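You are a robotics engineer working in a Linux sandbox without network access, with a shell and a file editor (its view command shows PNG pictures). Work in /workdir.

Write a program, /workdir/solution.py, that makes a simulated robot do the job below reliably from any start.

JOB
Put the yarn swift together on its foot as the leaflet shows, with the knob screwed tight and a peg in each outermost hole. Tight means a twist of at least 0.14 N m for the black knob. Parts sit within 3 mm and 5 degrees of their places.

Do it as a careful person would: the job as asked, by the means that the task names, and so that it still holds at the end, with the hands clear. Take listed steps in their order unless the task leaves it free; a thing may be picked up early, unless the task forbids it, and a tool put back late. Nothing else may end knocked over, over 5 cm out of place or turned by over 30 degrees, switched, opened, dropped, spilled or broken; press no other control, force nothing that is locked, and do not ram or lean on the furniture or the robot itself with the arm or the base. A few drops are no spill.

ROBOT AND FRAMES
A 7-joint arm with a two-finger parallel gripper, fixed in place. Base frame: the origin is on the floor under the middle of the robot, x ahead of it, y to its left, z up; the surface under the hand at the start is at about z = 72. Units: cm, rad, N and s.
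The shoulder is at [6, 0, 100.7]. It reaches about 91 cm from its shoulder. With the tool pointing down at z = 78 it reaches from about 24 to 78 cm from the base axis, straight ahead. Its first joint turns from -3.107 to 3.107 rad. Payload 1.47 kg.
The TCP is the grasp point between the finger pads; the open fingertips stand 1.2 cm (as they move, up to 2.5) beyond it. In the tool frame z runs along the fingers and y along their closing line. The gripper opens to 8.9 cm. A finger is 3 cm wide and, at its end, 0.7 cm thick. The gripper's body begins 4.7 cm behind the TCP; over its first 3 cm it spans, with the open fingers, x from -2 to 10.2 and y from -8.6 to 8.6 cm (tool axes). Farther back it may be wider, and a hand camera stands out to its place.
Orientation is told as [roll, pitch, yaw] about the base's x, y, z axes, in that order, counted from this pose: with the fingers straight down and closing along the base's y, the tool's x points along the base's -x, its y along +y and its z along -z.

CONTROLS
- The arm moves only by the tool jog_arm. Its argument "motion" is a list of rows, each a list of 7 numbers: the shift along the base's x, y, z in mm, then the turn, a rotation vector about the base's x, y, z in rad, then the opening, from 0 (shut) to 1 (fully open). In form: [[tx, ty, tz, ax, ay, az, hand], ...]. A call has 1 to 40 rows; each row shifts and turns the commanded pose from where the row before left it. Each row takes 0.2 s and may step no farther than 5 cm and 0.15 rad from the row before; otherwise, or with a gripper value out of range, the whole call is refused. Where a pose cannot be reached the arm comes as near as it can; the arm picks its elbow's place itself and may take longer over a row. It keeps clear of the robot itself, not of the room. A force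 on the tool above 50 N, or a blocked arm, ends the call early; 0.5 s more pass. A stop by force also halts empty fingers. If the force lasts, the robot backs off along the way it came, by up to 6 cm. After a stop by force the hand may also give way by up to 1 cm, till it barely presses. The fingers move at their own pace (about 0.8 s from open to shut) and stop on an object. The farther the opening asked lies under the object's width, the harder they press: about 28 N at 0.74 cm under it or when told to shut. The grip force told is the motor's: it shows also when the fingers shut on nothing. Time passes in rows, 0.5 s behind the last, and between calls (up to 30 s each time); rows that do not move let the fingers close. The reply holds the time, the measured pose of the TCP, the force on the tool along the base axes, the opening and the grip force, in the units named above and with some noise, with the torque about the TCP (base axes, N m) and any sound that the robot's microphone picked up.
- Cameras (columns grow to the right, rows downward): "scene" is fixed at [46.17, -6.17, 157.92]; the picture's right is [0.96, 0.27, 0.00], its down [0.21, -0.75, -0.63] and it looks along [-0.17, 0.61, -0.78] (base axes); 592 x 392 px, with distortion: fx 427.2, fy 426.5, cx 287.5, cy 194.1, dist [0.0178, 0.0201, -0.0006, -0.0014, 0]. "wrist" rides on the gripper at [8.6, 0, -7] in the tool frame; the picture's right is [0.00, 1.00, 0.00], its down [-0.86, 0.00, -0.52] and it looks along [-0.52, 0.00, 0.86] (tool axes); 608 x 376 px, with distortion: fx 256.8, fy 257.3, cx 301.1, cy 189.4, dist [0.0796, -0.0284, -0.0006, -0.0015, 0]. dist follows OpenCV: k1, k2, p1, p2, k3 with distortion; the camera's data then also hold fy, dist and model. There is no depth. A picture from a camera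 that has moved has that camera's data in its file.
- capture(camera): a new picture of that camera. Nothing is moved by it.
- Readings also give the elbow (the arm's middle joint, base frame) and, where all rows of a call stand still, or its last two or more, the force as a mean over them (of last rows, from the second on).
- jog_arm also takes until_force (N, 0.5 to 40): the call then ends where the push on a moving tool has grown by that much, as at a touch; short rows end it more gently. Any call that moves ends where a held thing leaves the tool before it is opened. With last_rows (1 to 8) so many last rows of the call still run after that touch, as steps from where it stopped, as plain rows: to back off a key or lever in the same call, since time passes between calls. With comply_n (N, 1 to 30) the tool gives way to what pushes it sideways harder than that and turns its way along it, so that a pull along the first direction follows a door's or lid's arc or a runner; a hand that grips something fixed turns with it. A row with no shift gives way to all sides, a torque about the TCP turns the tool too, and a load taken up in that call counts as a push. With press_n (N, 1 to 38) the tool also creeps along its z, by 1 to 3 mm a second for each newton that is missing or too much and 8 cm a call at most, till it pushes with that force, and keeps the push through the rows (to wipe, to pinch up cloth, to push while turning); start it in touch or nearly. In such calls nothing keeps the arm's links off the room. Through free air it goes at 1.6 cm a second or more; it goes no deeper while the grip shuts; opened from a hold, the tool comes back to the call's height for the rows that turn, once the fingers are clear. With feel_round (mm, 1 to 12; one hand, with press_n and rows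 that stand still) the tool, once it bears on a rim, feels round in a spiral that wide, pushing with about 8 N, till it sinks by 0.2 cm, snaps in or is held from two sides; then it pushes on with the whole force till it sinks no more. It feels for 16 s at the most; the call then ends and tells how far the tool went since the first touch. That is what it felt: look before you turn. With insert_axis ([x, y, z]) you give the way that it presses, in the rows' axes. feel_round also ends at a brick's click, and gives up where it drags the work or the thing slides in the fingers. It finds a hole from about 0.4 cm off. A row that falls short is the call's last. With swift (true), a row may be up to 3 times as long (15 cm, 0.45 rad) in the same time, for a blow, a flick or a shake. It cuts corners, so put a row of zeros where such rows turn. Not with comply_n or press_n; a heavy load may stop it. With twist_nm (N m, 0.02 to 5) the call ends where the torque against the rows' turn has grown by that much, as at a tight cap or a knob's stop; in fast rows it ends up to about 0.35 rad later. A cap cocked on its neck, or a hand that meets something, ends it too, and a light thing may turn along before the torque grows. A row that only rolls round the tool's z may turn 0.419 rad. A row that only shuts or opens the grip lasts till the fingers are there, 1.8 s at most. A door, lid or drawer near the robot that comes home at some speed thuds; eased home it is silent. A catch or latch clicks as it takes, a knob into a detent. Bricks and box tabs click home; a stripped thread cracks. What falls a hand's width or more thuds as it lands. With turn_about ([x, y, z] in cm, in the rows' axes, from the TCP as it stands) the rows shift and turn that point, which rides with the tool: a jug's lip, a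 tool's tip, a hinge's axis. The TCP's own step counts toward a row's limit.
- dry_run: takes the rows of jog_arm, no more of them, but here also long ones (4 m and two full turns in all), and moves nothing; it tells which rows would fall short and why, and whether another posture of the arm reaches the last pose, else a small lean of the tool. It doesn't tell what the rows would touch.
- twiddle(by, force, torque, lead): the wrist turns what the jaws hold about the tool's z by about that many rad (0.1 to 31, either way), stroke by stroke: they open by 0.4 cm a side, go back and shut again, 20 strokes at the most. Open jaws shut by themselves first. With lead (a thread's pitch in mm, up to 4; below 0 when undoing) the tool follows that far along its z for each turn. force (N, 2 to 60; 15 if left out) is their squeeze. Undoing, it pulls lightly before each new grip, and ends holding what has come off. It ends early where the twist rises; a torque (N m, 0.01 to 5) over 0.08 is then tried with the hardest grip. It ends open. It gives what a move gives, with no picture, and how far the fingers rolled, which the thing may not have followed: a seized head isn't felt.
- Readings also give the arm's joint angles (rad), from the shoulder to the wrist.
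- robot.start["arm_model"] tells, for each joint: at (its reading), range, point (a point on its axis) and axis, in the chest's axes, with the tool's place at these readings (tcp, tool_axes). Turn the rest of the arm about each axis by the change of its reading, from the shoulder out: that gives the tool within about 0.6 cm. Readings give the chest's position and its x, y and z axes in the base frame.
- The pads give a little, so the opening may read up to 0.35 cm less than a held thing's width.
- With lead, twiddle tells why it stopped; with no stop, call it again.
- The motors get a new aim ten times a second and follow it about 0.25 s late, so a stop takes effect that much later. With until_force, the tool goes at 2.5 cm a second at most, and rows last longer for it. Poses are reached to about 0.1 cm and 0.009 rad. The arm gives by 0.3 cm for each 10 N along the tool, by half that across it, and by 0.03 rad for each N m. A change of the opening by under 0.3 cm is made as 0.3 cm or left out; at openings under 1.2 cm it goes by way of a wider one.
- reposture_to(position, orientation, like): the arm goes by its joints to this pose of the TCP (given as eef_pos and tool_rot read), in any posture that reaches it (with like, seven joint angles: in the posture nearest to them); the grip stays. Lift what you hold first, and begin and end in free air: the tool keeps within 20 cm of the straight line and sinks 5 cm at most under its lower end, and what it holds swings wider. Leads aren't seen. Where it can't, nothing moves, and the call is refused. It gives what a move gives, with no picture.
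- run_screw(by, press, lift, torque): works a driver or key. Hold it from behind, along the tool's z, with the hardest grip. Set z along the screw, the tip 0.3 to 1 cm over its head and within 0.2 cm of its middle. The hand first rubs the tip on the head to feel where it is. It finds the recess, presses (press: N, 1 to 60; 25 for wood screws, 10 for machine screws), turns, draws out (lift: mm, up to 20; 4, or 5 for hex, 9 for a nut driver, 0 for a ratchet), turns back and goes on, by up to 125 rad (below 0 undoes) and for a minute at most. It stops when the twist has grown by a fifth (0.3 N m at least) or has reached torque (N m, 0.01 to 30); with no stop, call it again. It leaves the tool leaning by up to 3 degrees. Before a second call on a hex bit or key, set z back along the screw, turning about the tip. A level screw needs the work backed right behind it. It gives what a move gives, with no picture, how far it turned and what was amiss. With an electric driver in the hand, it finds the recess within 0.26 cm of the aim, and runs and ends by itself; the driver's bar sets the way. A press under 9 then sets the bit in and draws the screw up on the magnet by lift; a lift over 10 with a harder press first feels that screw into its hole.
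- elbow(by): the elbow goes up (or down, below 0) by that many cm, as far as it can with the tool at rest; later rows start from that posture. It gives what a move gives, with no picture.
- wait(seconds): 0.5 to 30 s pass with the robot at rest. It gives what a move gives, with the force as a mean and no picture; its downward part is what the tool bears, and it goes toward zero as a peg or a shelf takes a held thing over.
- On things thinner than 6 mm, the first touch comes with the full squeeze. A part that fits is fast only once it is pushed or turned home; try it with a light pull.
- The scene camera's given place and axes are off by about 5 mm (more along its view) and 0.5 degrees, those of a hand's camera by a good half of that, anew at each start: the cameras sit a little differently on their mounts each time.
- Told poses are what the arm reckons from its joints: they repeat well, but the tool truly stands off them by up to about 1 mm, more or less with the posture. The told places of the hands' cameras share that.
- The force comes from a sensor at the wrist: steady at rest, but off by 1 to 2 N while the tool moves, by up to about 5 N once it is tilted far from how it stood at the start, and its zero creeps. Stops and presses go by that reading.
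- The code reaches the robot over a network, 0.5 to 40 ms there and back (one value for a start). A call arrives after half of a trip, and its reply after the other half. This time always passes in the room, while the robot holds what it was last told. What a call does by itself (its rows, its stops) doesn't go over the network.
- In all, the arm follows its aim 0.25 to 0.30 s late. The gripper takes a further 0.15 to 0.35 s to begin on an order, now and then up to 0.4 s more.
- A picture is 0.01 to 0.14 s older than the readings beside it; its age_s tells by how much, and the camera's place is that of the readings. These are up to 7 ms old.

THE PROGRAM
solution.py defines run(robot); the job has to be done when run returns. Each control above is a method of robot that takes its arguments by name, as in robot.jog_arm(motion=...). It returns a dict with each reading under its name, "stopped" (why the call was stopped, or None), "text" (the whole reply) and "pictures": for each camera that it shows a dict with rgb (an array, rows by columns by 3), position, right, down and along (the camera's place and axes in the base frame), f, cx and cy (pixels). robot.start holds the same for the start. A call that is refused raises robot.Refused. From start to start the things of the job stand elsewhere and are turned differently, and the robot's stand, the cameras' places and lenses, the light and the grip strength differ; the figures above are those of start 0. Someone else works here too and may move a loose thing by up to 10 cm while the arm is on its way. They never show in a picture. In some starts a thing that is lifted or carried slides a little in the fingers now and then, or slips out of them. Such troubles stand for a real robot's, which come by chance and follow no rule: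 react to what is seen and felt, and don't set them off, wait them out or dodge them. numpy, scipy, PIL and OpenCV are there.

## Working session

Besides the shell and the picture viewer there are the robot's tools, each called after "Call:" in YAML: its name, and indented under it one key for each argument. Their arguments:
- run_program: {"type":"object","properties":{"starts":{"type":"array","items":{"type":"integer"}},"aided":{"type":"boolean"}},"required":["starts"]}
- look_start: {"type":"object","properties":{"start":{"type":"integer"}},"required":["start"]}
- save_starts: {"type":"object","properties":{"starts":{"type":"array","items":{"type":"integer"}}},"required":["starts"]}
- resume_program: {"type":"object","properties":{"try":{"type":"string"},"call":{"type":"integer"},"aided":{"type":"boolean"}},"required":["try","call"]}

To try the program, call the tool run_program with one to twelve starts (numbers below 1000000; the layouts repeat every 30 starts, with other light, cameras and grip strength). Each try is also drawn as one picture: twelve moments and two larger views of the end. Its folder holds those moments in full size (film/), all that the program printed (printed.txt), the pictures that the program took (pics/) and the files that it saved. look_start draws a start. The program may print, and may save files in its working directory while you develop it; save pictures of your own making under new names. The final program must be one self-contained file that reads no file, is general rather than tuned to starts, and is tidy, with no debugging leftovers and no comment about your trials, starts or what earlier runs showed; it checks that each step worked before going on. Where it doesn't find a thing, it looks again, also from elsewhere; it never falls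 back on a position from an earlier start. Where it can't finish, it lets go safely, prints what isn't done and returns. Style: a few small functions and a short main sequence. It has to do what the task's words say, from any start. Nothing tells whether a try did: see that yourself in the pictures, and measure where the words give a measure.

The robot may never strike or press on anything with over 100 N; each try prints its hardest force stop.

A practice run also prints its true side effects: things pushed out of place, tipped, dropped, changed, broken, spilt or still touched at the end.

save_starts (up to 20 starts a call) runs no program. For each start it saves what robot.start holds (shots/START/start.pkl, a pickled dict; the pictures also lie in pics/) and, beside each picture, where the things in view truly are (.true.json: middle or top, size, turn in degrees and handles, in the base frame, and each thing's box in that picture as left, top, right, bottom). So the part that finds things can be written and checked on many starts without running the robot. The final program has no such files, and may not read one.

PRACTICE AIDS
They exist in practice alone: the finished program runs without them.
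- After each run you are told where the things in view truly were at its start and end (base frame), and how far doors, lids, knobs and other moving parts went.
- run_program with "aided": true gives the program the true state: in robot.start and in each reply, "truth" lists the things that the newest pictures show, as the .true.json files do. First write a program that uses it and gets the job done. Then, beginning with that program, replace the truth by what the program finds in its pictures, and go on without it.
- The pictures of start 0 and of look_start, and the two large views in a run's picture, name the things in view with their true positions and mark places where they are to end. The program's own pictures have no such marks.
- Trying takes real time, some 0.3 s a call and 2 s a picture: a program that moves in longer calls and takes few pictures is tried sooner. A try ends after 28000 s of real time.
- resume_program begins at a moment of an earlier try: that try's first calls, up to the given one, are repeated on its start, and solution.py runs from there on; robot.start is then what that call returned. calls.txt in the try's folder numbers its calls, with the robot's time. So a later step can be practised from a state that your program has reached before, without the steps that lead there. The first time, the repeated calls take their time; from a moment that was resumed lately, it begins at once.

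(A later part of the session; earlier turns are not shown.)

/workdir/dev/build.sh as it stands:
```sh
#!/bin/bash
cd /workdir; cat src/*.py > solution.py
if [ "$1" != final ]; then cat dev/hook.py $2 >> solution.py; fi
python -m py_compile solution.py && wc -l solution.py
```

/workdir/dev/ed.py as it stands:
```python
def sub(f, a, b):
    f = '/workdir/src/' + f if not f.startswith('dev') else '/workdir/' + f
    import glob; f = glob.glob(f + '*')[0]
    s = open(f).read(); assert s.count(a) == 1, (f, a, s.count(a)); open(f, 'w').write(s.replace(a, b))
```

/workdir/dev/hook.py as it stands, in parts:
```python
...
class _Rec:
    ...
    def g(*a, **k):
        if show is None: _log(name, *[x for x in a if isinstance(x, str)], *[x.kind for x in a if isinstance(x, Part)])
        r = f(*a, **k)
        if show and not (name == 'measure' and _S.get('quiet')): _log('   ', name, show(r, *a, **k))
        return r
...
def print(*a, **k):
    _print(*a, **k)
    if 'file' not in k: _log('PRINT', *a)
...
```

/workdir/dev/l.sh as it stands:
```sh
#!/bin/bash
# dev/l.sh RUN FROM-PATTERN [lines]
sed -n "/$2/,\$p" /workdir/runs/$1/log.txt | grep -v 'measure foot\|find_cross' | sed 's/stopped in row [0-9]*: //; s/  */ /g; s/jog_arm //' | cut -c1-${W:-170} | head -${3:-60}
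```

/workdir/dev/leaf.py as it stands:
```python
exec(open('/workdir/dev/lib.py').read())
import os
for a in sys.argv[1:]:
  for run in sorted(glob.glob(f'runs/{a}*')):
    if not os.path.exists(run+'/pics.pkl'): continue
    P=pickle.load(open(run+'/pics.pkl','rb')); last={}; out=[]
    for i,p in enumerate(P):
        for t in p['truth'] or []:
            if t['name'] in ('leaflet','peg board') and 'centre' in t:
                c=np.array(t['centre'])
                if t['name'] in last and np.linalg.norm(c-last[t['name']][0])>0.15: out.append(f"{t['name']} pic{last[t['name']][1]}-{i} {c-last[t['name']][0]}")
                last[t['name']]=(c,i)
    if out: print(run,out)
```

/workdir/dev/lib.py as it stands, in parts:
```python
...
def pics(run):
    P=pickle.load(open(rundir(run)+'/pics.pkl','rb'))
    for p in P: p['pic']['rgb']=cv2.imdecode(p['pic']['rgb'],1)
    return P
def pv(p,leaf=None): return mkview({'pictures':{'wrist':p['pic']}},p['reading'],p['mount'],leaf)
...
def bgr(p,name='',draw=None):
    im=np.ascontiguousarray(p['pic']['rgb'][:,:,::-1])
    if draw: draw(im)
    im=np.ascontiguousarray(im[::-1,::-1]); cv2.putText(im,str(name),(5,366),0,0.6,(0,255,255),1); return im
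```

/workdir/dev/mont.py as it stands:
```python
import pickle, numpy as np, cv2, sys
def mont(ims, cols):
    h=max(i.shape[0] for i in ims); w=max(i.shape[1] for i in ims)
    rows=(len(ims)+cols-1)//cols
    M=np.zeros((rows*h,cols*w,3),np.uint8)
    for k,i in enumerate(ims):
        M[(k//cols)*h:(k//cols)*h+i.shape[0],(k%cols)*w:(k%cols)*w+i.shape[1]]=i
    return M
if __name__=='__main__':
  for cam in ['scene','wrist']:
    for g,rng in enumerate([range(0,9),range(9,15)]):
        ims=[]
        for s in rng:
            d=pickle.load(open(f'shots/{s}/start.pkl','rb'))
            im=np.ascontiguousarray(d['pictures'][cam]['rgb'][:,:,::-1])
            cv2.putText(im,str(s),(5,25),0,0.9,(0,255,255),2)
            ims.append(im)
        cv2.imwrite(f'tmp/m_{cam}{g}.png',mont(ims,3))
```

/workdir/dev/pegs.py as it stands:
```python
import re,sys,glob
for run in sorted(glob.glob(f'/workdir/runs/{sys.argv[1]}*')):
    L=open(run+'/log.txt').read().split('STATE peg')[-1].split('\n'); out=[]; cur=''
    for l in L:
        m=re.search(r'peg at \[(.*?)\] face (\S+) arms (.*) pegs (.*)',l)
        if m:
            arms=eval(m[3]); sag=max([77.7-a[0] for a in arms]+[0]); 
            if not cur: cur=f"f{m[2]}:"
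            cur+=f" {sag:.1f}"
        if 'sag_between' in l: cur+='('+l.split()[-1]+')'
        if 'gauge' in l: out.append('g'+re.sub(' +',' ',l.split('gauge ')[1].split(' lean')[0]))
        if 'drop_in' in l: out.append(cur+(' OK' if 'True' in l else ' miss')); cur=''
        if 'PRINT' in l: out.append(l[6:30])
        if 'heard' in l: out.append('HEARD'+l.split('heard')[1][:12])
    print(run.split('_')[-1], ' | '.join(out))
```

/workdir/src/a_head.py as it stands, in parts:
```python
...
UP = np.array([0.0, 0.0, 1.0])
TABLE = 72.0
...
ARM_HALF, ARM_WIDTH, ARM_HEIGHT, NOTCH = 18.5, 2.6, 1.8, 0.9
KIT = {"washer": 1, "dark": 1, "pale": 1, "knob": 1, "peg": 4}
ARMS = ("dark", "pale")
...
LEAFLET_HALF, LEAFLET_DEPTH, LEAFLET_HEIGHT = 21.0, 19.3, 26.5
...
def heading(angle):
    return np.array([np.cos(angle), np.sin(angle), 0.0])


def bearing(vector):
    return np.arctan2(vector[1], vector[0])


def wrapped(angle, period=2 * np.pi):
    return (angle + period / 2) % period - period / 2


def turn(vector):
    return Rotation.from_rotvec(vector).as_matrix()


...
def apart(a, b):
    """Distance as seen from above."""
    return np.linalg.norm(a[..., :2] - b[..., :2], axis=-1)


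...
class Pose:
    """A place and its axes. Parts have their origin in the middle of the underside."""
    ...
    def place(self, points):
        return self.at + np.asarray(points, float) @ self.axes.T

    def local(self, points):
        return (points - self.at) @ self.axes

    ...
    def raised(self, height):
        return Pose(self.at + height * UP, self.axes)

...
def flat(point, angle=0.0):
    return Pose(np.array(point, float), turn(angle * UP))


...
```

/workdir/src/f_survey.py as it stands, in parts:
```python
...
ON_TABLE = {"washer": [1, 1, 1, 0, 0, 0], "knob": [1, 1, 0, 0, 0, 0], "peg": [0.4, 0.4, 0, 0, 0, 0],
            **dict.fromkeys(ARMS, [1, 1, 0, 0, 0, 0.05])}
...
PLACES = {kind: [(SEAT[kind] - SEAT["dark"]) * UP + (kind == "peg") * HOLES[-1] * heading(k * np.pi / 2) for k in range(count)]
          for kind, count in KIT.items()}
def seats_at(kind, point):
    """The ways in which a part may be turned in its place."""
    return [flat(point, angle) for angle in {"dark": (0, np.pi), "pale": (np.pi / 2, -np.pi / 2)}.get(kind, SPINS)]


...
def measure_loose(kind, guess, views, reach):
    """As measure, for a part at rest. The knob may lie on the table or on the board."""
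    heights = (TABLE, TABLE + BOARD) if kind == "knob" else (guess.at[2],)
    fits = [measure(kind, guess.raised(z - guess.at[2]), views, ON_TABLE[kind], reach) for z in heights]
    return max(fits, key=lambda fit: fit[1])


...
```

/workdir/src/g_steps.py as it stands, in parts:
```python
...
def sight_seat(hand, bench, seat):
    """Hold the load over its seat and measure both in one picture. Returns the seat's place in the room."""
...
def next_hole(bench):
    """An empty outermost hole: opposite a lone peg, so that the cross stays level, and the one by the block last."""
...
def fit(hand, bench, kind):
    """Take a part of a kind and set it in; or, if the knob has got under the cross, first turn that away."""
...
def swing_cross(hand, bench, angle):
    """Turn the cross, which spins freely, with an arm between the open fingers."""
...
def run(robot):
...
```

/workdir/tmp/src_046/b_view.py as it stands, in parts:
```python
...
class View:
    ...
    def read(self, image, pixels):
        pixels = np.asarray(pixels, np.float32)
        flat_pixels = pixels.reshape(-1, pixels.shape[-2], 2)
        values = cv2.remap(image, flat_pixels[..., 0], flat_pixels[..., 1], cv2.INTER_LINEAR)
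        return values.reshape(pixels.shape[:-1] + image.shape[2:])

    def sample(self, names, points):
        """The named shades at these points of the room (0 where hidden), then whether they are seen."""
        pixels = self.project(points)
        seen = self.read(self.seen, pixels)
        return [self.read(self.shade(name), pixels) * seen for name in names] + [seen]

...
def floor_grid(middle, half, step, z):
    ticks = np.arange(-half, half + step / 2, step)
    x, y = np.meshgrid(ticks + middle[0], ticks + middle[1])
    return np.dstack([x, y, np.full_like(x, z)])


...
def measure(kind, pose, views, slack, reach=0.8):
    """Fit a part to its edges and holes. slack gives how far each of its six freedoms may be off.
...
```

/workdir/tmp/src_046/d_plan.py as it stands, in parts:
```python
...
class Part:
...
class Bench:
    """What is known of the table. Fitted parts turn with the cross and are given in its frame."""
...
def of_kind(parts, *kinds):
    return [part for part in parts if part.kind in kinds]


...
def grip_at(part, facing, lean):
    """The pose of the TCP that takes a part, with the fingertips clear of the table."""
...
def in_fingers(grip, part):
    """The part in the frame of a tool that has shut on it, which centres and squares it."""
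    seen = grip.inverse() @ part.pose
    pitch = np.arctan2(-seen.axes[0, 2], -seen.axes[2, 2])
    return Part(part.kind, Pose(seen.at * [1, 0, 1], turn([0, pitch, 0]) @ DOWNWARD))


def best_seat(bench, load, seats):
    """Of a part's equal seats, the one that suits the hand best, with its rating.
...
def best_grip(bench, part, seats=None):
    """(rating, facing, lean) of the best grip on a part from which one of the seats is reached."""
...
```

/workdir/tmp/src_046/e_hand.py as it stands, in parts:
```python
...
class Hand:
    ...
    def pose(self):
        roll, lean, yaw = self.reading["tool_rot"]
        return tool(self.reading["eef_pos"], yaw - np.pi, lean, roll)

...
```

View /workdir/tmp/a.png

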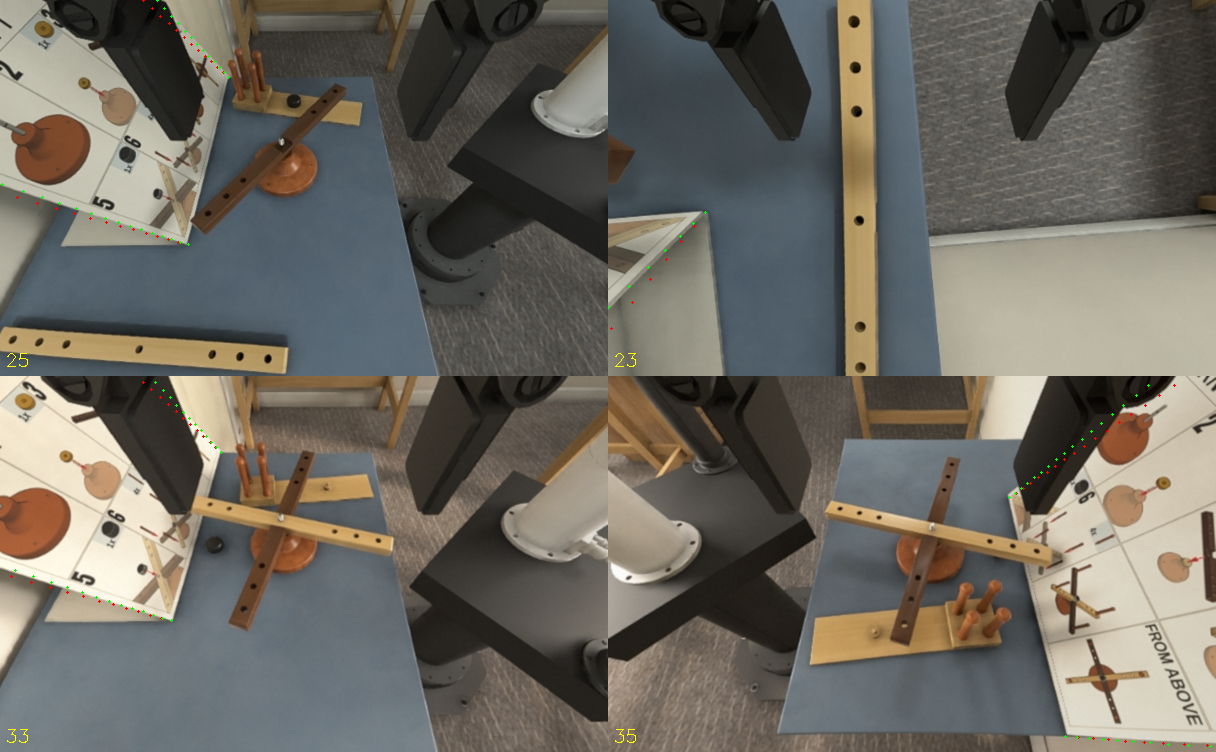

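```bash
cd /workdir && cat > tmp/feas.py <<'EOF'
exec(open('/workdir/dev/lib.py').read())
from multiprocessing import Pool
def load(path):
    mount,s=pickle.load(open(path,'rb')); return Bench(*[Pose(*x) for x in s[:3]],*[[Part(k,Pose(*x)) for k,x in l] for l in s[3:]])
def job(run):
    s=f"{int(run.split('start')[1])%30:2d}"
    for kind in KIT:
        b=load(f'{run}/state_{kind}.pkl')
        for n in range(KIT[kind]):
            pt=next_hole(b) if kind=='peg' else PLACES[kind][0]; seats=seats_at(kind,pt)
            part=max(of_kind(b.loose,kind),key=lambda p:best_grip(b,p,seats)[0]); g=best_grip(b,part,seats)
            ld=in_fingers(grip_at(part,*g[1:]),part); r,seat=best_seat(b,ld,seats)
            s+=f" {kind[:2]} {g[0]:.2f}/{g[2]:.1f}/{r:.2f}"+(f"/{abs(np.degrees(wrapped(seat.angle-bearing(seat.at),np.pi))):.0f}" if kind=='peg' else '')
            b.loose.remove(part); b.fitted.append(Part(kind,seat))
    return s
runs=sorted(glob.glob('runs/051_*'))+['runs/039_start31','runs/039_start33','runs/040_start65']
print('\n'.join(Pool(2).map(job,runs)))
EOF
python tmp/feas.py > tmp/f_old.txt; cd dev && python - <<'EOF'
from ed import sub
sub('a_','''LEAFLET_HALF, LEAFLET_DEPTH, LEAFLET_HEIGHT = 21.0, 19.3, 26.5''','''LEAFLET_HALF, LEAFLET_HEIGHT, LEAFLET_LEAN, LEAFLET_DEPTH = 21.0, 26.5, 15.3, 19.3''')
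sub('a_','''((0, 0), (LEAFLET_DEPTH, LEAFLET_HEIGHT), (LEAFLET_DEPTH, 0))''','''((0, 0), (LEAFLET_LEAN, LEAFLET_HEIGHT), (LEAFLET_DEPTH, 0))''')
sub('d_','''(depth + body[:, 3] + 1.0) / LEAFLET_DEPTH''','''(depth + body[:, 3] + 0.5) / LEAFLET_LEAN''')
EOF
cd ..; python tmp/feas.py > tmp/f_new.txt; cat tmp/f_new.txt; diff tmp/f_old.txt tmp/f_new.txt | grep '^<'
```

```text
10 wa 1.17/0.0/1.20 da 1.18/0.0/1.09 pa 1.14/0.0/1.15 kn 1.07/0.0/1.19 pe 0.41/0.1/1.06/90 pe 1.19/0.0/1.18/90 pe 0.96/0.2/0.95/90 pe 1.03/0.2/0.76/70
11 wa 1.20/0.0/1.20 da 1.14/0.0/1.07 pa 1.13/0.0/1.18 kn 1.18/0.0/1.20 pe 0.39/0.1/0.90/80 pe 1.19/0.0/1.08/90 pe 1.08/0.0/1.15/90 pe 1.19/0.0/1.19/90
12 wa 1.20/0.0/1.19 da 1.15/0.0/1.13 pa 0.66/0.6/0.65 kn 0.75/0.5/0.78 pe 0.40/0.1/0.75/60 pe 1.20/0.0/1.14/90 pe 1.08/0.0/1.16/90 pe 1.11/0.1/1.04/90
13 wa 1.16/0.0/1.19 da 1.16/0.0/1.07 pa 1.17/0.0/1.17 kn 1.17/0.0/1.19 pe 0.36/0.1/1.00/90 pe 1.20/0.0/1.09/90 pe 1.12/0.0/1.14/90 pe 1.19/0.0/1.19/90
14 wa 1.17/0.0/1.20 da 1.17/0.0/1.19 pa 1.17/0.0/1.05 kn 0.87/0.3/0.94 pe 0.30/0.2/0.48/30 pe 1.11/0.1/0.98/90 pe 0.59/0.6/0.68/90 pe 0.94/0.3/0.93/90
 0 wa 1.20/0.0/1.20 da 1.20/0.0/1.13 pa 0.75/0.5/0.72 kn 1.06/0.1/1.11 pe 0.38/0.1/1.03/90 pe 1.20/0.0/1.14/90 pe 1.09/0.0/1.16/90 pe 1.20/0.0/1.11/90
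 2 wa 1.19/0.0/1.19 da 1.14/0.0/1.10 pa 1.06/0.1/1.06 kn 0.92/0.0/1.19 pe 0.40/0.1/1.05/90 pe 1.20/0.0/1.17/90 pe 0.92/0.2/0.97/90 pe 1.03/0.2/0.77/70
 4 wa 1.16/0.0/1.20 da 1.15/0.0/1.07 pa 1.14/0.0/1.17 kn 1.04/0.0/1.19 pe 0.42/0.1/1.07/90 pe 1.20/0.0/1.19/90 pe 1.11/0.0/1.08/90 pe 1.19/0.0/1.07/90
 6 wa 1.16/0.0/1.20 da 1.15/0.0/1.06 pa 1.15/0.0/1.19 kn 0.82/0.4/0.86 pe 0.41/0.1/0.98/90 pe 1.19/0.0/1.07/90 pe 1.11/0.0/1.16/90 pe 1.19/0.0/1.18/90
 7 wa 1.20/0.0/1.20 da 1.15/0.0/1.08 pa 1.13/0.0/1.16 kn 1.11/0.0/1.19 pe 0.43/0.0/1.08/90 pe 1.19/0.0/1.11/90 pe 1.08/0.0/1.13/90 pe 1.19/0.0/1.20/90
 8 wa 1.18/0.0/1.20 da 0.42/0.0/1.09 pa 1.15/0.0/1.15 kn 1.19/0.0/1.20 pe 0.41/0.1/1.05/90 pe 1.20/0.0/1.18/90 pe 1.02/0.1/1.04/90 pe 1.03/0.2/0.77/70
 9 wa 1.19/0.0/1.20 da 1.14/0.0/1.13 pa 1.05/0.1/1.03 kn 0.89/0.0/1.19 pe 0.39/0.1/1.02/90 pe 1.20/0.0/1.14/90 pe 1.08/0.0/1.17/90 pe 1.19/0.0/1.12/90
 1 wa 1.19/0.0/1.19 da 1.07/0.1/1.05 pa 0.82/0.4/0.80 kn 1.11/0.0/1.20 pe 0.28/0.3/0.80/80 pe 1.20/0.0/1.15/90 pe 0.77/0.3/0.90/90 pe 0.94/0.3/0.57/50
 3 wa 1.16/0.0/1.20 da 1.17/0.0/1.06 pa 1.16/0.0/1.18 kn 1.12/0.0/1.20 pe 0.41/0.0/1.16/90 pe 1.18/0.0/1.19/90 pe 1.04/0.1/1.00/90 pe 1.03/0.2/0.53/40
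 5 wa 1.19/0.0/1.20 da 1.15/0.0/1.12 pa 0.99/0.2/0.97 kn 1.18/0.0/1.19 pe 0.26/0.4/0.80/90 pe 1.19/0.0/1.15/90 pe 0.71/0.2/0.98/90 pe 0.94/0.3/0.72/70
<  2 wa 1.19/0.0/1.19 da 1.14/0.0/1.10 pa 1.06/0.1/1.06 kn 1.15/0.0/1.19 pe 0.40/0.1/1.05/90 pe 1.20/0.0/1.17/90 pe 0.92/0.2/0.97/90 pe 1.03/0.2/0.77/70
```

```bash
cd /workdir && for r in $(grep -l 'slipped out' runs/0{25,33,35,37,39,40,46,51}_*/log.txt); do echo "$r: $(grep '^pick\|slipped out' $r | sed 's/PRINT a part slipped.*/SLIP/; s/pick //' | tr '\n' ' ' | cut -c1-70) $(grep -A25 'slipped out' $r | grep 'sight wash\|sight pale\|sight dark' | head -3 | sed 's/  */ /g; s/\] \[.*//' | tr '\n' ' ')"; done | sed 's/runs.//; s/.log.txt//'
```

```text
025_start6: washer dark pale SLIP pale knob peg peg peg   sight pale [23.53 64.27 72.  
033_start1: washer knob dark pale SLIP pale knob peg peg peg peg   sight pale [23.74 74.36 72.  
033_start11: washer SLIP washer dark pale knob peg peg   sight washer [39.33 28.48 73.14  sight dark [21.59 65.14 72.   sight pale [18.7 71.28 72.  
033_start13: washer dark pale SLIP pale knob peg peg peg peg   sight pale [23.19 57.49 72.  
035_start14: washer SLIP washer dark pale SLIP pale knob peg peg peg peg   sight washer [58.18 22.7 73.15  sight dark [36.18 54.15 72.   sight pale [33.13 63.01 72.  
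035_start35: washer SLIP washer SLIP washer dark pale knob peg peg   sight washer [50.1 30.17 73.21  sight dark [30.57 63.8 72.   sight pale [29.6 73.28 72.  
039_start30: washer dark pale SLIP pale knob peg peg peg peg   sight pale [19.09 80.17 72.  
039_start41: washer SLIP washer dark pale knob peg peg peg   sight washer [39.25 28.45 73.16  sight dark [21.67 65.12 72.   sight pale [18.79 71.25 72.  
039_start43: washer dark pale SLIP pale knob peg peg peg peg peg peg   sight pale [23.07 57.81 72.  
046_start36: washer dark SLIP dark pale knob peg peg peg peg   sight dark [25.52 56.53 72.   sight pale [23.91 64.36 72.  
051_start94: washer dark SLIP dark pale knob peg peg peg peg peg   sight dark [25.28 57.01 72.   sight pale [21.37 64.85 72.  
```

```bash
cd /workdir && dev/build.sh dev; cat > dev/sum.sh <<'EOF'
#!/bin/bash
cd /workdir; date; python dev/pegs.py $1 | sed 's/ 0.0 0.0(/(/g; s/ 0.0(/(/g; s/The swift is put togethe/DONE/; s/([-0-9.]*)([-0-9.]*) OK//g; s/the peg has slid in the /slid/g'; python dev/leaf.py $1
for r in runs/$1_*; do echo -n "${r##*start}:$(sed -n '/STATE washer/,/STATE peg/p' $r/log.txt | grep '^pick\|sight_seat\|sank\|swing_cross\|put_down' | sed 's/^pick \(.\).*/ \1/; s/.*sight_seat.*/./; s/.*sank.*/f/; s/.*swing_cross.*/ SWING/; s/put_down/P/' | tr -d '\n') | "; done; echo
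EOF
chmod +x dev/sum.sh
```

```text
1382 solution.py
```

Call:
run_program:
  starts: [120,121,123,124,125,126,127,129,130,131,133,134]
  aided: true

```text
start 120: the program ran to its end; ended at 485 s after 180 calls; force stops 0; side effects: none; picture: runs/053_start120/film.png
truly, at the start (base frame, cm): brass washer middle [39.5, 27.6, 73.4], turned -49.0 degrees; dark swift arm middle [20.6, 54.2, 72.9], turned -18.0 degrees; pale swift arm middle [19.4, 80.5, 72.9], turned -40.0 degrees; swift peg middle [53.5, 37.2, 77.5], turned -49.0 degrees; swift peg middle [51.0, 40.1, 77.5], turned -49.0 degrees; swift peg middle [50.6, 34.7, 77.5], turned -49.0 degrees; swift peg middle [48.1, 37.6, 77.5], turned -49.0 degrees; black knob middle [24.1, 33.7, 73.0], turned 82.0 degrees
truly, at the end (base frame, cm): brass washer middle [30.7, 47.7, 77.5], turned -29.0 degrees; dark swift arm middle [22.5, 53.7, 73.3], turned 161.0 degrees; pale swift arm middle [19.4, 80.5, 72.9], turned -40.0 degrees; swift peg middle [53.5, 37.2, 77.5], turned -49.0 degrees; swift peg middle [51.0, 40.1, 77.5], turned -49.0 degrees; swift peg middle [50.6, 34.7, 77.5], turned -49.0 degrees; swift peg middle [48.1, 37.6, 77.5], turned -49.0 degrees; black knob middle [24.1, 33.7, 73.0], turned 82.0 degrees; peg board middle [42.9, 30.5, 73.0], turned -49.0 degrees; leaflet middle [53.8, 63.0, 85.3], turned -43.0 degrees; light switch rocker middle [67.6, 64.7, 119.3], turned to 7.0 degrees (shut -7.0, open 7.0)
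truly, parts that move: light switch rocker turns from -7 (shut) to 7 (open) degrees: 7 at the start, 7 to 7 on the way, 7 at the end
a part slipped out of the fingers; looking again
the dark is not where it was; looking again
the dark is not where it was; looking again
the dark is not where it was; looking again
the dark is not where it was; looking again
the dark is not where it was; looking again
the dark is not where it was; looking again
the dark is not where it was; looking again
Not done: dark, pale, knob, peg (the dark does not go into its place)

start 121: the program ran to its end; ended at 846 s after 315 calls; force stops 0; side effects: none; picture: runs/053_start121/film.png
truly, at the start (base frame, cm): brass washer middle [50.3, 30.5, 73.4], turned -45.0 degrees; dark swift arm middle [28.9, 68.6, 72.9], turned -46.0 degrees; pale swift arm middle [27.6, 78.0, 72.9], turned -47.0 degrees; swift peg middle [63.6, 41.1, 77.5], turned -45.0 degrees; swift peg middle [60.9, 43.8, 77.5], turned -45.0 degrees; swift peg middle [60.9, 38.4, 77.5], turned -45.0 degrees; swift peg middle [58.2, 41.1, 77.5], turned -45.0 degrees; black knob middle [45.2, 42.7, 73.0], turned 135.0 degrees
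truly, at the end (base frame, cm): dark swift arm middle [41.4, 51.3, 78.6], turned 15.0 degrees; pale swift arm middle [41.4, 51.2, 78.6], turned -75.0 degrees; swift peg middle [45.6, 35.6, 83.0], turned -69.0 degrees; swift peg middle [37.2, 66.9, 83.0], turned -59.0 degrees; swift peg middle [57.1, 55.3, 83.0], turned 59.0 degrees; swift peg middle [25.7, 47.1, 83.0], turned 22.0 degrees; black knob middle [41.4, 51.3, 80.6], turned 91.0 degrees; peg board middle [53.4, 33.7, 73.0], turned -45.0 degrees; leaflet middle [64.4, 67.2, 85.3], turned -45.0 degrees
the peg has slid in the fingers; looking again
The swift is put together.

start 123: the program ran to its end; ended at 675 s after 244 calls; force stops 0; side effects: none; picture: runs/053_start123/film.png
truly, at the start (base frame, cm): brass washer middle [56.1, 21.0, 73.4], turned -35.0 degrees; dark swift arm middle [41.2, 59.3, 72.9], turned -46.0 degrees; pale swift arm middle [30.3, 60.2, 72.9], turned -45.0 degrees; swift peg middle [67.5, 33.6, 77.5], turned -35.0 degrees; swift peg middle [64.4, 35.9, 77.5], turned -35.0 degrees; swift peg middle [65.3, 30.6, 77.5], turned -35.0 degrees; swift peg middle [62.2, 32.8, 77.5], turned -35.0 degrees; black knob middle [33.6, 36.2, 73.0], turned -106.0 degrees; peg board middle [58.7, 24.7, 73.0], turned -35.0 degrees
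truly, at the end (base frame, cm): dark swift arm middle [48.5, 37.2, 78.6], turned 30.0 degrees; pale swift arm middle [48.5, 37.1, 78.6], turned -61.0 degrees; swift peg middle [34.3, 29.2, 83.0], turned 110.0 degrees; swift peg middle [62.7, 45.1, 83.0], turned 5.0 degrees; swift peg middle [56.6, 23.1, 83.0], turned -46.0 degrees; swift peg middle [40.4, 51.2, 83.0], turned -55.0 degrees; black knob middle [48.4, 37.1, 80.6], turned -166.0 degrees; peg board middle [58.7, 24.7, 73.0], turned -35.0 degrees; leaflet middle [72.1, 52.7, 85.3], turned -45.0 degrees
The swift is put together.

start 124: the program ran to its end; ended at 753 s after 284 calls; force stops 0; side effects: none; picture: runs/053_start124/film.png
truly, at the start (base frame, cm): brass washer middle [42.9, 26.5, 73.4], turned -28.0 degrees; dark swift arm middle [27.5, 59.5, 72.9], turned -47.0 degrees; pale swift arm middle [21.4, 64.9, 72.9], turned -46.0 degrees; swift peg middle [52.4, 40.6, 77.5], turned -28.0 degrees; swift peg middle [49.1, 42.4, 77.5], turned -28.0 degrees; swift peg middle [50.7, 37.2, 77.5], turned -28.0 degrees; swift peg middle [47.3, 39.0, 77.5], turned -28.0 degrees; black knob middle [21.5, 33.9, 73.0], turned 177.0 degrees
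truly, at the end (base frame, cm): dark swift arm middle [37.9, 40.7, 78.6], turned -44.0 degrees; pale swift arm middle [37.9, 40.7, 78.6], turned 46.0 degrees; swift peg middle [26.2, 51.9, 83.0], turned 29.0 degrees; swift peg middle [49.6, 29.5, 83.0], turned -20.0 degrees; swift peg middle [49.1, 52.4, 83.0], turned -1.0 degrees; swift peg middle [26.7, 28.9, 83.0], turned 58.0 degrees; black knob middle [37.8, 40.7, 80.6], turned 129.0 degrees; peg board middle [45.0, 30.5, 73.0], turned -28.0 degrees; leaflet middle [60.0, 56.5, 85.3], turned -42.0 degrees; light switch rocker middle [74.6, 57.7, 119.3], turned to 7.0 degrees (shut -7.0, open 7.0)
truly, parts that move: light switch rocker turns from -7 (shut) to 7 (open) degrees: 7 at the start, 7 to 7 on the way, 7 at the end
The swift is put together.

start 125: the program ran to its end; ended at 737 s after 263 calls; force stops 0; side effects: none; picture: runs/053_start125/film.png
truly, at the start (base frame, cm): brass washer middle [50.0, 30.3, 73.4], turned -52.0 degrees; dark swift arm middle [30.5, 63.8, 72.9], turned -48.0 degrees; pale swift arm middle [29.6, 73.3, 72.9], turned -46.0 degrees; swift peg middle [64.4, 39.3, 77.5], turned -52.0 degrees; swift peg middle [62.1, 42.3, 77.5], turned -52.0 degrees; swift peg middle [61.5, 36.9, 77.5], turned -52.0 degrees; swift peg middle [59.1, 39.9, 77.5], turned -52.0 degrees; black knob middle [29.7, 52.1, 73.0], turned -130.0 degrees
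truly, at the end (base frame, cm): dark swift arm middle [44.9, 47.8, 78.6], turned 7.0 degrees; pale swift arm middle [45.0, 47.8, 78.6], turned -83.0 degrees; swift peg middle [61.1, 49.9, 83.0], turned -4.0 degrees; swift peg middle [28.9, 45.8, 83.0], turned 74.0 degrees; swift peg middle [42.8, 63.9, 83.0], turned -104.0 degrees; swift peg middle [47.0, 31.7, 83.0], turned -85.0 degrees; black knob middle [44.9, 47.7, 80.6], turned -151.0 degrees; peg board middle [53.5, 33.1, 73.0], turned -52.0 degrees; leaflet middle [67.8, 63.5, 85.3], turned -45.0 degrees; light switch rocker middle [81.7, 64.7, 119.3], turned to 7.0 degrees (shut -7.0, open 7.0)
truly, parts that move: light switch rocker turns from -7 (shut) to 7 (open) degrees: 7 at the start, 7 to 7 on the way, 7 at the end
the knob has moved; looking again
The swift is put together.

start 126: the program ran to its end; ended at 782 s after 302 calls; force stops 0; side effects: none; picture: runs/053_start126/film.png
truly, at the start (base frame, cm): brass washer middle [47.7, 22.3, 73.4], turned -36.0 degrees; dark swift arm middle [25.3, 56.4, 72.9], turned -45.0 degrees; pale swift arm middle [23.8, 64.3, 72.9], turned -42.0 degrees; swift peg middle [59.2, 34.9, 77.5], turned -36.0 degrees; swift peg middle [56.1, 37.1, 77.5], turned -36.0 degrees; swift peg middle [56.9, 31.8, 77.5], turned -36.0 degrees; swift peg middle [53.9, 34.0, 77.5], turned -36.0 degrees; black knob middle [39.5, 31.2, 73.0], turned -159.0 degrees; peg board middle [50.3, 26.0, 73.0], turned -36.0 degrees
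truly, at the end (base frame, cm): dark swift arm middle [37.8, 40.7, 78.6], turned -45.0 degrees; pale swift arm middle [37.9, 40.7, 78.6], turned 45.0 degrees; swift peg middle [26.3, 52.1, 83.0], turned 31.0 degrees; swift peg middle [49.4, 29.2, 83.0], turned -32.0 degrees; swift peg middle [26.4, 29.1, 83.0], turned 58.0 degrees; swift peg middle [49.2, 52.2, 83.0], turned 0.0 degrees; black knob middle [37.8, 40.7, 80.6], turned -74.0 degrees; peg board middle [50.3, 26.0, 73.0], turned -36.0 degrees; leaflet middle [60.3, 56.5, 85.3], turned -42.0 degrees
the knob has moved; looking again
The swift is put together.

start 127: the program ran to its end; ended at 677 s after 243 calls; force stops 0; side effects: none; picture: runs/053_start127/film.png
truly, at the start (base frame, cm): brass washer middle [39.5, 20.6, 73.4], turned -54.0 degrees; dark swift arm middle [23.5, 54.1, 72.9], turned -47.0 degrees; pale swift arm middle [16.8, 62.4, 72.9], turned -47.0 degrees; swift peg middle [54.3, 29.0, 77.5], turned -54.0 degrees; swift peg middle [52.1, 32.1, 77.5], turned -54.0 degrees; swift peg middle [51.2, 26.7, 77.5], turned -54.0 degrees; swift peg middle [49.0, 29.8, 77.5], turned -54.0 degrees; black knob middle [21.3, 35.2, 73.0], turned 165.0 degrees; peg board middle [43.1, 23.3, 73.0], turned -54.0 degrees; leaflet middle [57.3, 52.9, 85.3], turned -46.0 degrees
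truly, at the end (base frame, cm): dark swift arm middle [34.3, 37.1, 78.6], turned 37.0 degrees; pale swift arm middle [34.3, 37.1, 78.6], turned -53.0 degrees; swift peg middle [47.2, 46.9, 83.0], turned 83.0 degrees; swift peg middle [21.4, 27.3, 83.0], turned 44.0 degrees; swift peg middle [24.4, 50.0, 83.0], turned 25.0 degrees; swift peg middle [44.2, 24.2, 83.0], turned -46.0 degrees; black knob middle [34.3, 37.1, 80.6], turned 115.0 degrees; peg board middle [43.1, 23.3, 73.0], turned -54.0 degrees; leaflet middle [57.3, 52.9, 85.3], turned -46.0 degrees
The swift is put together.

start 129: the program ran to its end; ended at 683 s after 241 calls; force stops 0; side effects: none; picture: runs/053_start129/film.png
truly, at the start (base frame, cm): brass washer middle [37.9, 22.7, 73.4], turned -52.0 degrees; dark swift arm middle [17.9, 56.6, 72.9], turned -46.0 degrees; pale swift arm middle [21.8, 71.6, 72.9], turned 125.0 degrees; swift peg middle [52.4, 31.6, 77.5], turned -52.0 degrees; swift peg middle [50.1, 34.6, 77.5], turned -52.0 degrees; swift peg middle [49.4, 29.3, 77.5], turned -52.0 degrees; swift peg middle [47.1, 32.3, 77.5], turned -52.0 degrees; black knob middle [35.2, 50.1, 73.0], turned 72.0 degrees; peg board middle [41.5, 25.5, 73.0], turned -52.0 degrees
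truly, at the end (base frame, cm): dark swift arm middle [30.8, 40.7, 78.6], turned 8.0 degrees; pale swift arm middle [30.8, 40.7, 78.6], turned 98.0 degrees; swift peg middle [46.9, 42.9, 83.0], turned 16.0 degrees; swift peg middle [14.7, 38.5, 83.0], turned -64.0 degrees; swift peg middle [32.9, 24.6, 83.0], turned -74.0 degrees; swift peg middle [28.7, 56.8, 83.0], turned -36.0 degrees; black knob middle [30.8, 40.7, 80.6], turned 134.0 degrees; peg board middle [41.5, 25.4, 73.0], turned -52.0 degrees; leaflet middle [53.2, 57.3, 85.3], turned -46.0 degrees
The swift is put together.

start 130: the program ran to its end; ended at 968 s after 359 calls; force stops 0; side effects: none; picture: runs/053_start130/film.png
truly, at the start (base frame, cm): brass washer middle [58.9, 16.4, 73.4], turned -42.0 degrees; dark swift arm middle [36.4, 55.1, 72.9], turned -43.0 degrees; pale swift arm middle [29.4, 60.1, 72.9], turned -53.0 degrees; swift peg middle [71.6, 27.6, 77.5], turned -42.0 degrees; swift peg middle [68.8, 30.2, 77.5], turned -42.0 degrees; swift peg middle [69.1, 24.8, 77.5], turned -42.0 degrees; swift peg middle [66.3, 27.4, 77.5], turned -42.0 degrees; black knob middle [54.9, 44.6, 73.0], turned 6.0 degrees
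truly, at the end (base frame, cm): dark swift arm middle [48.4, 37.2, 78.6], turned 15.0 degrees; pale swift arm middle [48.5, 37.2, 78.6], turned -75.0 degrees; swift peg middle [32.8, 33.0, 83.0], turned 93.0 degrees; swift peg middle [64.2, 41.3, 83.0], turned 13.0 degrees; swift peg middle [44.3, 52.9, 83.0], turned -28.0 degrees; swift peg middle [52.7, 21.5, 83.0], turned -58.0 degrees; black knob middle [48.4, 37.1, 80.6], turned 91.0 degrees; peg board middle [61.9, 19.8, 73.0], turned -42.0 degrees; leaflet middle [70.9, 53.4, 85.3], turned -47.0 degrees
the peg has slid in the fingers; looking again
the peg has slid in the fingers; looking again
the peg has slid in the fingers; looking again
The swift is put together.

start 131: the program ran to its end; ended at 851 s after 313 calls; force stops 0; side effects: none; picture: runs/053_start131/film.png
truly, at the start (base frame, cm): brass washer middle [39.2, 28.6, 73.4], turned -46.0 degrees; dark swift arm middle [21.6, 65.2, 72.9], turned -46.0 degrees; pale swift arm middle [18.8, 71.3, 72.9], turned -47.0 degrees; swift peg middle [52.8, 38.9, 77.5], turned -46.0 degrees; swift peg middle [50.1, 41.6, 77.5], turned -46.0 degrees; swift peg middle [50.0, 36.3, 77.5], turned -46.0 degrees; swift peg middle [47.4, 39.0, 77.5], turned -46.0 degrees; black knob middle [27.8, 58.4, 73.0], turned -156.0 degrees; peg board middle [42.5, 31.7, 73.0], turned -46.0 degrees
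truly, at the end (base frame, cm): dark swift arm middle [34.3, 44.2, 78.6], turned 45.0 degrees; pale swift arm middle [34.3, 44.1, 78.6], turned -45.0 degrees; swift peg middle [22.8, 55.6, 83.0], turned 30.0 degrees; swift peg middle [45.8, 32.8, 83.0], turned -40.0 degrees; swift peg middle [45.7, 55.7, 83.0], turned 0.0 degrees; swift peg middle [22.9, 32.6, 83.0], turned 51.0 degrees; black knob middle [34.3, 44.2, 80.6], turned -159.0 degrees; peg board middle [42.5, 31.7, 73.0], turned -46.0 degrees; leaflet middle [57.1, 59.2, 85.3], turned -45.0 degrees
a part slipped out of the fingers; looking again
the peg has slid in the fingers; looking again
the peg has slid in the fingers; looking again
The swift is put together.

start 133: the program ran to its end; ended at 736 s after 263 calls; force stops 0; side effects: none; picture: runs/053_start133/film.png
truly, at the start (base frame, cm): brass washer middle [42.1, 16.8, 73.4], turned -39.0 degrees; dark swift arm middle [24.7, 46.8, 72.9], turned -46.0 degrees; pale swift arm middle [23.4, 57.6, 72.9], turned 148.0 degrees; swift peg middle [54.3, 28.7, 77.5], turned -39.0 degrees; swift peg middle [51.3, 31.1, 77.5], turned -39.0 degrees; swift peg middle [51.9, 25.7, 77.5], turned -39.0 degrees; swift peg middle [48.9, 28.1, 77.5], turned -39.0 degrees; black knob middle [37.3, 45.7, 73.0], turned -128.0 degrees; peg board middle [45.0, 20.3, 73.0], turned -39.0 degrees; leaflet middle [61.0, 47.7, 85.3], turned -46.0 degrees
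truly, at the end (base frame, cm): dark swift arm middle [37.8, 33.6, 78.6], turned 30.0 degrees; pale swift arm middle [37.8, 33.6, 78.6], turned 119.0 degrees; swift peg middle [23.6, 25.7, 83.0], turned 52.0 degrees; swift peg middle [51.9, 41.5, 83.0], turned 72.0 degrees; swift peg middle [29.8, 47.7, 83.0], turned 10.0 degrees; swift peg middle [45.8, 19.6, 83.0], turned -38.0 degrees; black knob middle [37.8, 33.6, 80.6], turned 157.0 degrees; peg board middle [45.0, 20.3, 73.0], turned -39.0 degrees; leaflet middle [61.0, 47.7, 85.3], turned -46.0 degrees
the knob has moved; looking again
The swift is put together.

start 134: the program ran to its end; ended at 767 s after 277 calls; force stops 0; side effects: none; picture: runs/053_start134/film.png
truly, at the start (base frame, cm): brass washer middle [58.3, 22.7, 73.4], turned -49.0 degrees; dark swift arm middle [36.1, 54.1, 72.9], turned -48.0 degrees; pale swift arm middle [33.0, 63.0, 72.9], turned -38.0 degrees; swift peg middle [72.4, 32.2, 77.5], turned -49.0 degrees; swift peg middle [69.9, 35.1, 77.5], turned -49.0 degrees; swift peg middle [69.5, 29.8, 77.5], turned -49.0 degrees; swift peg middle [67.0, 32.7, 77.5], turned -49.0 degrees; black knob middle [48.4, 27.3, 73.0], turned -102.0 degrees; peg board middle [61.7, 25.6, 73.0], turned -49.0 degrees
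truly, at the end (base frame, cm): dark swift arm middle [48.5, 37.1, 78.6], turned 30.0 degrees; pale swift arm middle [48.5, 37.1, 78.6], turned -59.0 degrees; swift peg middle [62.5, 45.4, 83.0], turned 10.0 degrees; swift peg middle [34.6, 28.9, 83.0], turned 111.0 degrees; swift peg middle [56.7, 23.1, 83.0], turned -49.0 degrees; swift peg middle [40.3, 51.1, 83.0], turned -18.0 degrees; black knob middle [48.4, 37.1, 80.6], turned -123.0 degrees; peg board middle [61.7, 25.6, 73.0], turned -49.0 degrees; leaflet middle [71.9, 52.2, 85.3], turned -45.0 degrees; light switch rocker middle [85.2, 54.1, 119.3], turned to 7.0 degrees (shut -7.0, open 7.0)
truly, parts that move: light switch rocker turns from -7 (shut) to 7 (open) degrees: 7 at the start, 7 to 7 on the way, 7 at the end
the peg has slid in the fingers; looking again
The swift is put together.
```

```bash
cd /workdir && dev/sum.sh 053
```

```text
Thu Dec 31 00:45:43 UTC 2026
start120 a part slipped out of th | the dark is not where it | the dark is not where it | the dark is not where it | the dark is not where it | the dark is not where it | the dark is not where it | the dark is not where it | Not done: dark, pale, kn
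start121 slid | f-89: 0.0 0.0 | f90: | f50: | f-90: | DONE
start123 f-90: | f90: | f-90: | f40: 0.0 0.2 | DONE
start124 f90: | f-90: | f-90: | f90: | DONE
start125 f-80: | f90: | f-90: | f70: | DONE
start126 f90: | f-90: | f-90: | f90: | DONE
start127 f90: | f-90: | f-90: 0.0 0.1 | f90: | DONE
start129 f-90: | f90:(0.01) 0.1(-0.04) OK | f-90: | f90: | DONE
start130 slid | slid | slid | f-90: | f90: | f-90: | f70: | DONE
start131 f90: | slid | slid | f-90: | f-90: | f90: | DONE
start133 f90: | f-90: | f-90: | f90: | DONE
start134 f-90: | f90: | slid | f-90: | f60: | DONE
120: w.f d d d d d d d d | 121: w.f kP d..f p. k. | 123: w.f d. p.f k. | 124: w. d....f p.f k. | 125: w. d.f p.f k k. | 126: w.f d.... p.f k k. | 127: w.f d. p. k. | 129: w.f d.f p. k.f | 130: w. kP d.f p.f k. | 131: w. d d. p. k. | 133: w. d.f p. k k. | 134: w.f d. p.f k. | 
```

```bash
cd /workdir; dev/l.sh 053_start120 'STATE dark' 24; python - <<'EOF'
exec(open('/workdir/dev/lib.py').read())
P=pics('053_start120'); print([t for t in P[-2]['truth'] if 'dark' in t['name']]); ims=[bgr(P[i],i) for i in (-5,-4,-3,-2)]
cv2.imwrite('tmp/a.png',np.vstack([np.hstack(ims[:2]),np.hstack(ims[2:])]))
EOF
```

```text
STATE dark 44
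pick dark
 [46] pic 16 [13.34, 54.47, 84.74] [0.003, -0.003, -1.888]
 [48] pic 17 [26.61, 50.14, 84.78] [0.001, -0.004, -1.882]
 measure dark [20.54 54.25 72. ] ang 72.0 tilt 0.0 moved [-0.05 0.05 0. ] share 0.92 views 2 | err [-0.06 0.05 0. ] truetilt 0
 [50] pic 18 [19.92, 52.39, 79.22] [-0.004, 0.003, -1.881]
 measure dark [20.54 54.26 72. ] ang 72.1 tilt 0.0 moved [0. 0. 0.] share 0.89 views 1 | err [-0.06 0.06 0. ] truetilt 0
 [51] t=123.7 [19.93, 52.38, 74.7] F [0.3, 0.3, -0.1] w 4.21 
insert
 [54] t=128.5 [19.92, 52.38, 84.61] F [0.6, 0.4, -0.2] w 0.0 the held thing left the tool 
PRINT a part slipped out of the fingers; looking again
survey dark
 [57] pic 19 [13.23, 58.21, 106.0] [-0.004, -0.002, -0.738]
 [59] pic 20 [29.88, 51.21, 105.96] [0.003, 0.119, -2.311]
 [61] pic 21 [41.87, 33.39, 106.0] [-0.002, 0.005, 2.402]
 measure dark [30.71 47.7 77.7 ] ang 16.7 tilt 0.0 moved [-0. 0.01 0. ] share 0.12 views 3 | err [ 8.21 -6. 5.3 ] truetilt 90
 measure dark [30.73 47.7 77.24] ang 16.7 tilt 0.4 moved [ 0.04 -0.06 -0.46] share 0.12 views 3 | err [ 8.22 -6. 4.84] truetilt 90
 is_seated False dark
 sight dark
 sight pale [19.35 80.52 72. ] [-0.05 0.02 0. ] ;
 sight knob [24.12 33.68 72. ] [ 0.02 -0.02 0. ] ;
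 sight peg [48.13 37.59 72.5 ] [ 0.03 -0.01 0. ] ; [53.44 37.22 72.5 ] [-0.06 0.02 0. ] ; [50.56 34.71 72.5 ] [-0.04 0.01 0. ] ; [50.98 40.08 72.5 ] [-0.02 -0.02 0. ] ;
 [63] pic 22 [9.49, 61.7, 106.04] [0.0, -0.005, -0.74]
 [65] pic 23 [26.16, 54.59, 105.98] [0.003, 0.126, -2.307]
[{'name': 'dark swift arm', 'centre': [22.5, 53.7, 73.3], 'size': [2.6, 37.0, 1.8], 'yaw': 161.0, 'tilt': 90, 'foot_top_z': [72.0, 74.6]}]
```

View /workdir/tmp/a.png

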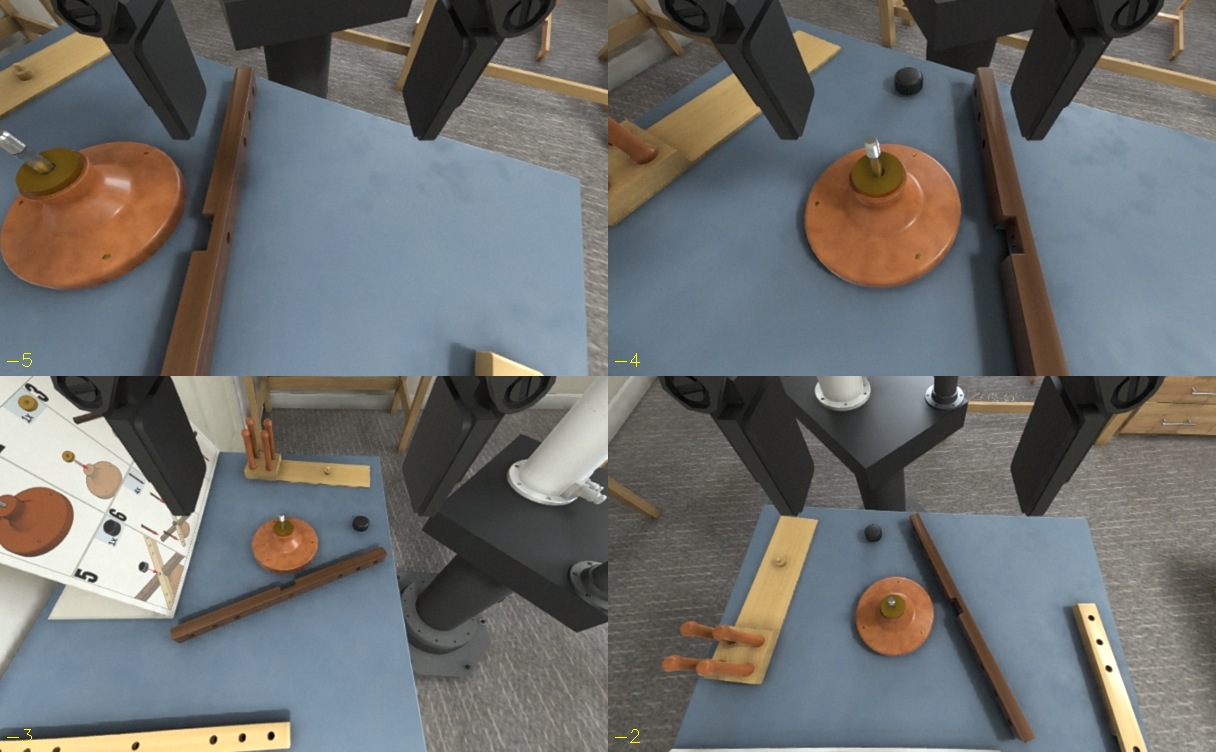

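```bash
cd /workdir && cp -r src tmp/src_053 && cd dev && python - <<'EOF'
from ed import sub
sub('c_','''def find_cross(views, foot):
''','''def find_strip(kind, views, foot):
    """An arm that has fallen on its side shows no holes, only a long strip of its wood: a list of one pose."""
    step = 0.4
    grid = floor_grid(foot.at, 55, step, TABLE + ARM_WIDTH)
    samples = [view.sample(["timber", "wood"], grid) for view in views]
    strip = sum(timber * has_tone(kind, wood) for timber, wood, _ in samples) / np.maximum(sum(seen for *_, seen in samples), 1)
    guesses = []
    for angle in np.radians(np.arange(0, 180, 2.0)):
        along, across, _ = abs(flat(0 * UP, angle).local(floor_grid((0, 0), 22, step, 0)).transpose(2, 0, 1))
        core = (along < ARM_HALF) & (across < ARM_HEIGHT / 2)
        rim = (along < ARM_HALF + 3) & (across < 4) & ((along > ARM_HALF) | (across > 2))
        score = cv2.filter2D(strip, -1, core / core.sum() - rim / rim.sum())
        guesses.append((score.max(), angle, grid.reshape(-1, 3)[score.argmax()]))
    _, angle, middle = max(guesses)
    return [flat(middle, angle) @ Pose(np.array([0, ARM_HEIGHT, -ARM_WIDTH]) / 2, turn([np.pi / 2, 0, 0]))]


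def find_cross(views, foot):
''')
sub('c_','''def find_arm(kind, views, foot, z=TABLE):
    """The arm with its underside at height z, by the pattern of its holes: a list of one pose or none."""
    grid = floor_grid(foot.at, 55, 0.12, z + ARM_HEIGHT)
''','''def has_tone(kind, wood):
    return (wood > 0.42) == (kind == "pale")


def find_arm(kind, views, foot):
    """The arm, by the pattern of its holes: a list of one pose or none."""
    grid = floor_grid(foot.at, 55, 0.12, TABLE + ARM_HEIGHT)
''')
sub('c_','''        right_tone = (wood > 0.42) if kind == "pale" else (wood < 0.42)
''','')
sub('c_','score * right_tone','score * has_tone(kind, wood)')
sub('c_','heading(angle), z), angle)','heading(angle), TABLE), angle)')
sub('f_','''    fits = [measure(kind, guess.raised(z - guess.at[2]), views, ON_TABLE[kind], reach) for z in heights]
''','''    slack = ON_TABLE[kind] if guess.tilt < 1 else ON_ITS_SIDE
    fits = [measure(kind, guess.raised(z - guess.at[2]), views, slack, reach) for z in heights]
''')
sub('f_','''# Where the parts belong''','''ON_ITS_SIDE = [1, 0, 1, 0, 0.05, 0]
# Where the parts belong''')
sub('f_','''        guesses = find_arm(kind, views, foot)
    else:''','''        guesses = find_arm(kind, views, foot) + find_strip(kind, views, foot)
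    else:''')
sub('f_','''    fits = [measure_loose(kind, guess, views, 0.8) for guess in guesses]
''','''    fits = sorted((measure_loose(kind, guess, views, 0.8) for guess in guesses), key=lambda fit: -fit[1])
''')
EOF
cd ..; cat > tmp/fs.py <<'EOF'
exec(open('/workdir/dev/lib.py').read())
import re
from multiprocessing import Pool
def job(run):
    mount,s=pickle.load(open(run+'/state_washer.pkl','rb')); foot,leaf=Pose(*s[0]),Pose(*s[2]); P=pics(run); out=[]
    O=[p for p in P[6:] if p['reading']['eef_pos'][2]>105]; O=O[:6] if '120' not in run else O[:18]
    for i in range(0,len(O),3):
        V=[pv(p,leaf) for p in O[i:i+3]]
        for kind in ARMS:
            T=[t for p in O[i:i+3] for t in p['truth'] if t['name']==kind+' swift arm'][0]; t0=time.process_time()
            g=find_strip(kind,V,foot)[0]; dt=time.process_time()-t0
            f=[measure_loose(kind,x,V,.8) for x in find_arm(kind,V,foot)]; m=measure_loose(kind,g,V,.8)
            out.append((run,kind,T['tilt'],f[0][1] if f else 0,m[1],apart(g.place([0,0,.9]),np.array(T['centre'])),apart(m[0].place([0,0,.9]),np.array(T['centre'])),dt))
    return out
R=sum(Pool(2).map(job,sorted(glob.glob('runs/053_*')+glob.glob('runs/051_*'))),[])
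for r in R:
    if r[2]>10: print(r[:3],np.array(r[3:]))
A=np.array([r[3:] for r in R if r[2]<10]); print(np.percentile(A,[0,5,50,95,100],axis=0)); print(np.sort(A[:,0]-A[:,1])[:10])
EOF
time python tmp/fs.py
```

```text
('runs/053_start120', 'dark', 90) [0.26 0.91 0.46 0.04 0.33]
('runs/053_start120', 'dark', 90) [0.55 0.9  0.17 0.06 0.33]
('runs/053_start120', 'dark', 90) [0.29 0.9  0.46 0.02 0.32]
('runs/053_start120', 'dark', 90) [0.5  0.9  0.17 0.04 0.33]
[[ 0.76  0.42  0.32  0.06  0.3 ]
 [ 0.86  0.5   0.44  0.32  0.31]
 [ 0.94  0.63  0.75  0.53  0.33]
 [ 0.97  0.7   1.53  1.08  0.37]
 [ 0.99  0.72 74.45 75.28  0.38]]
[0.22 0.23 0.23 0.23 0.23 0.24 0.24 0.24 0.25 0.25]
real	1m15.754s
user	2m14.289s
sys	0m5.198s
```

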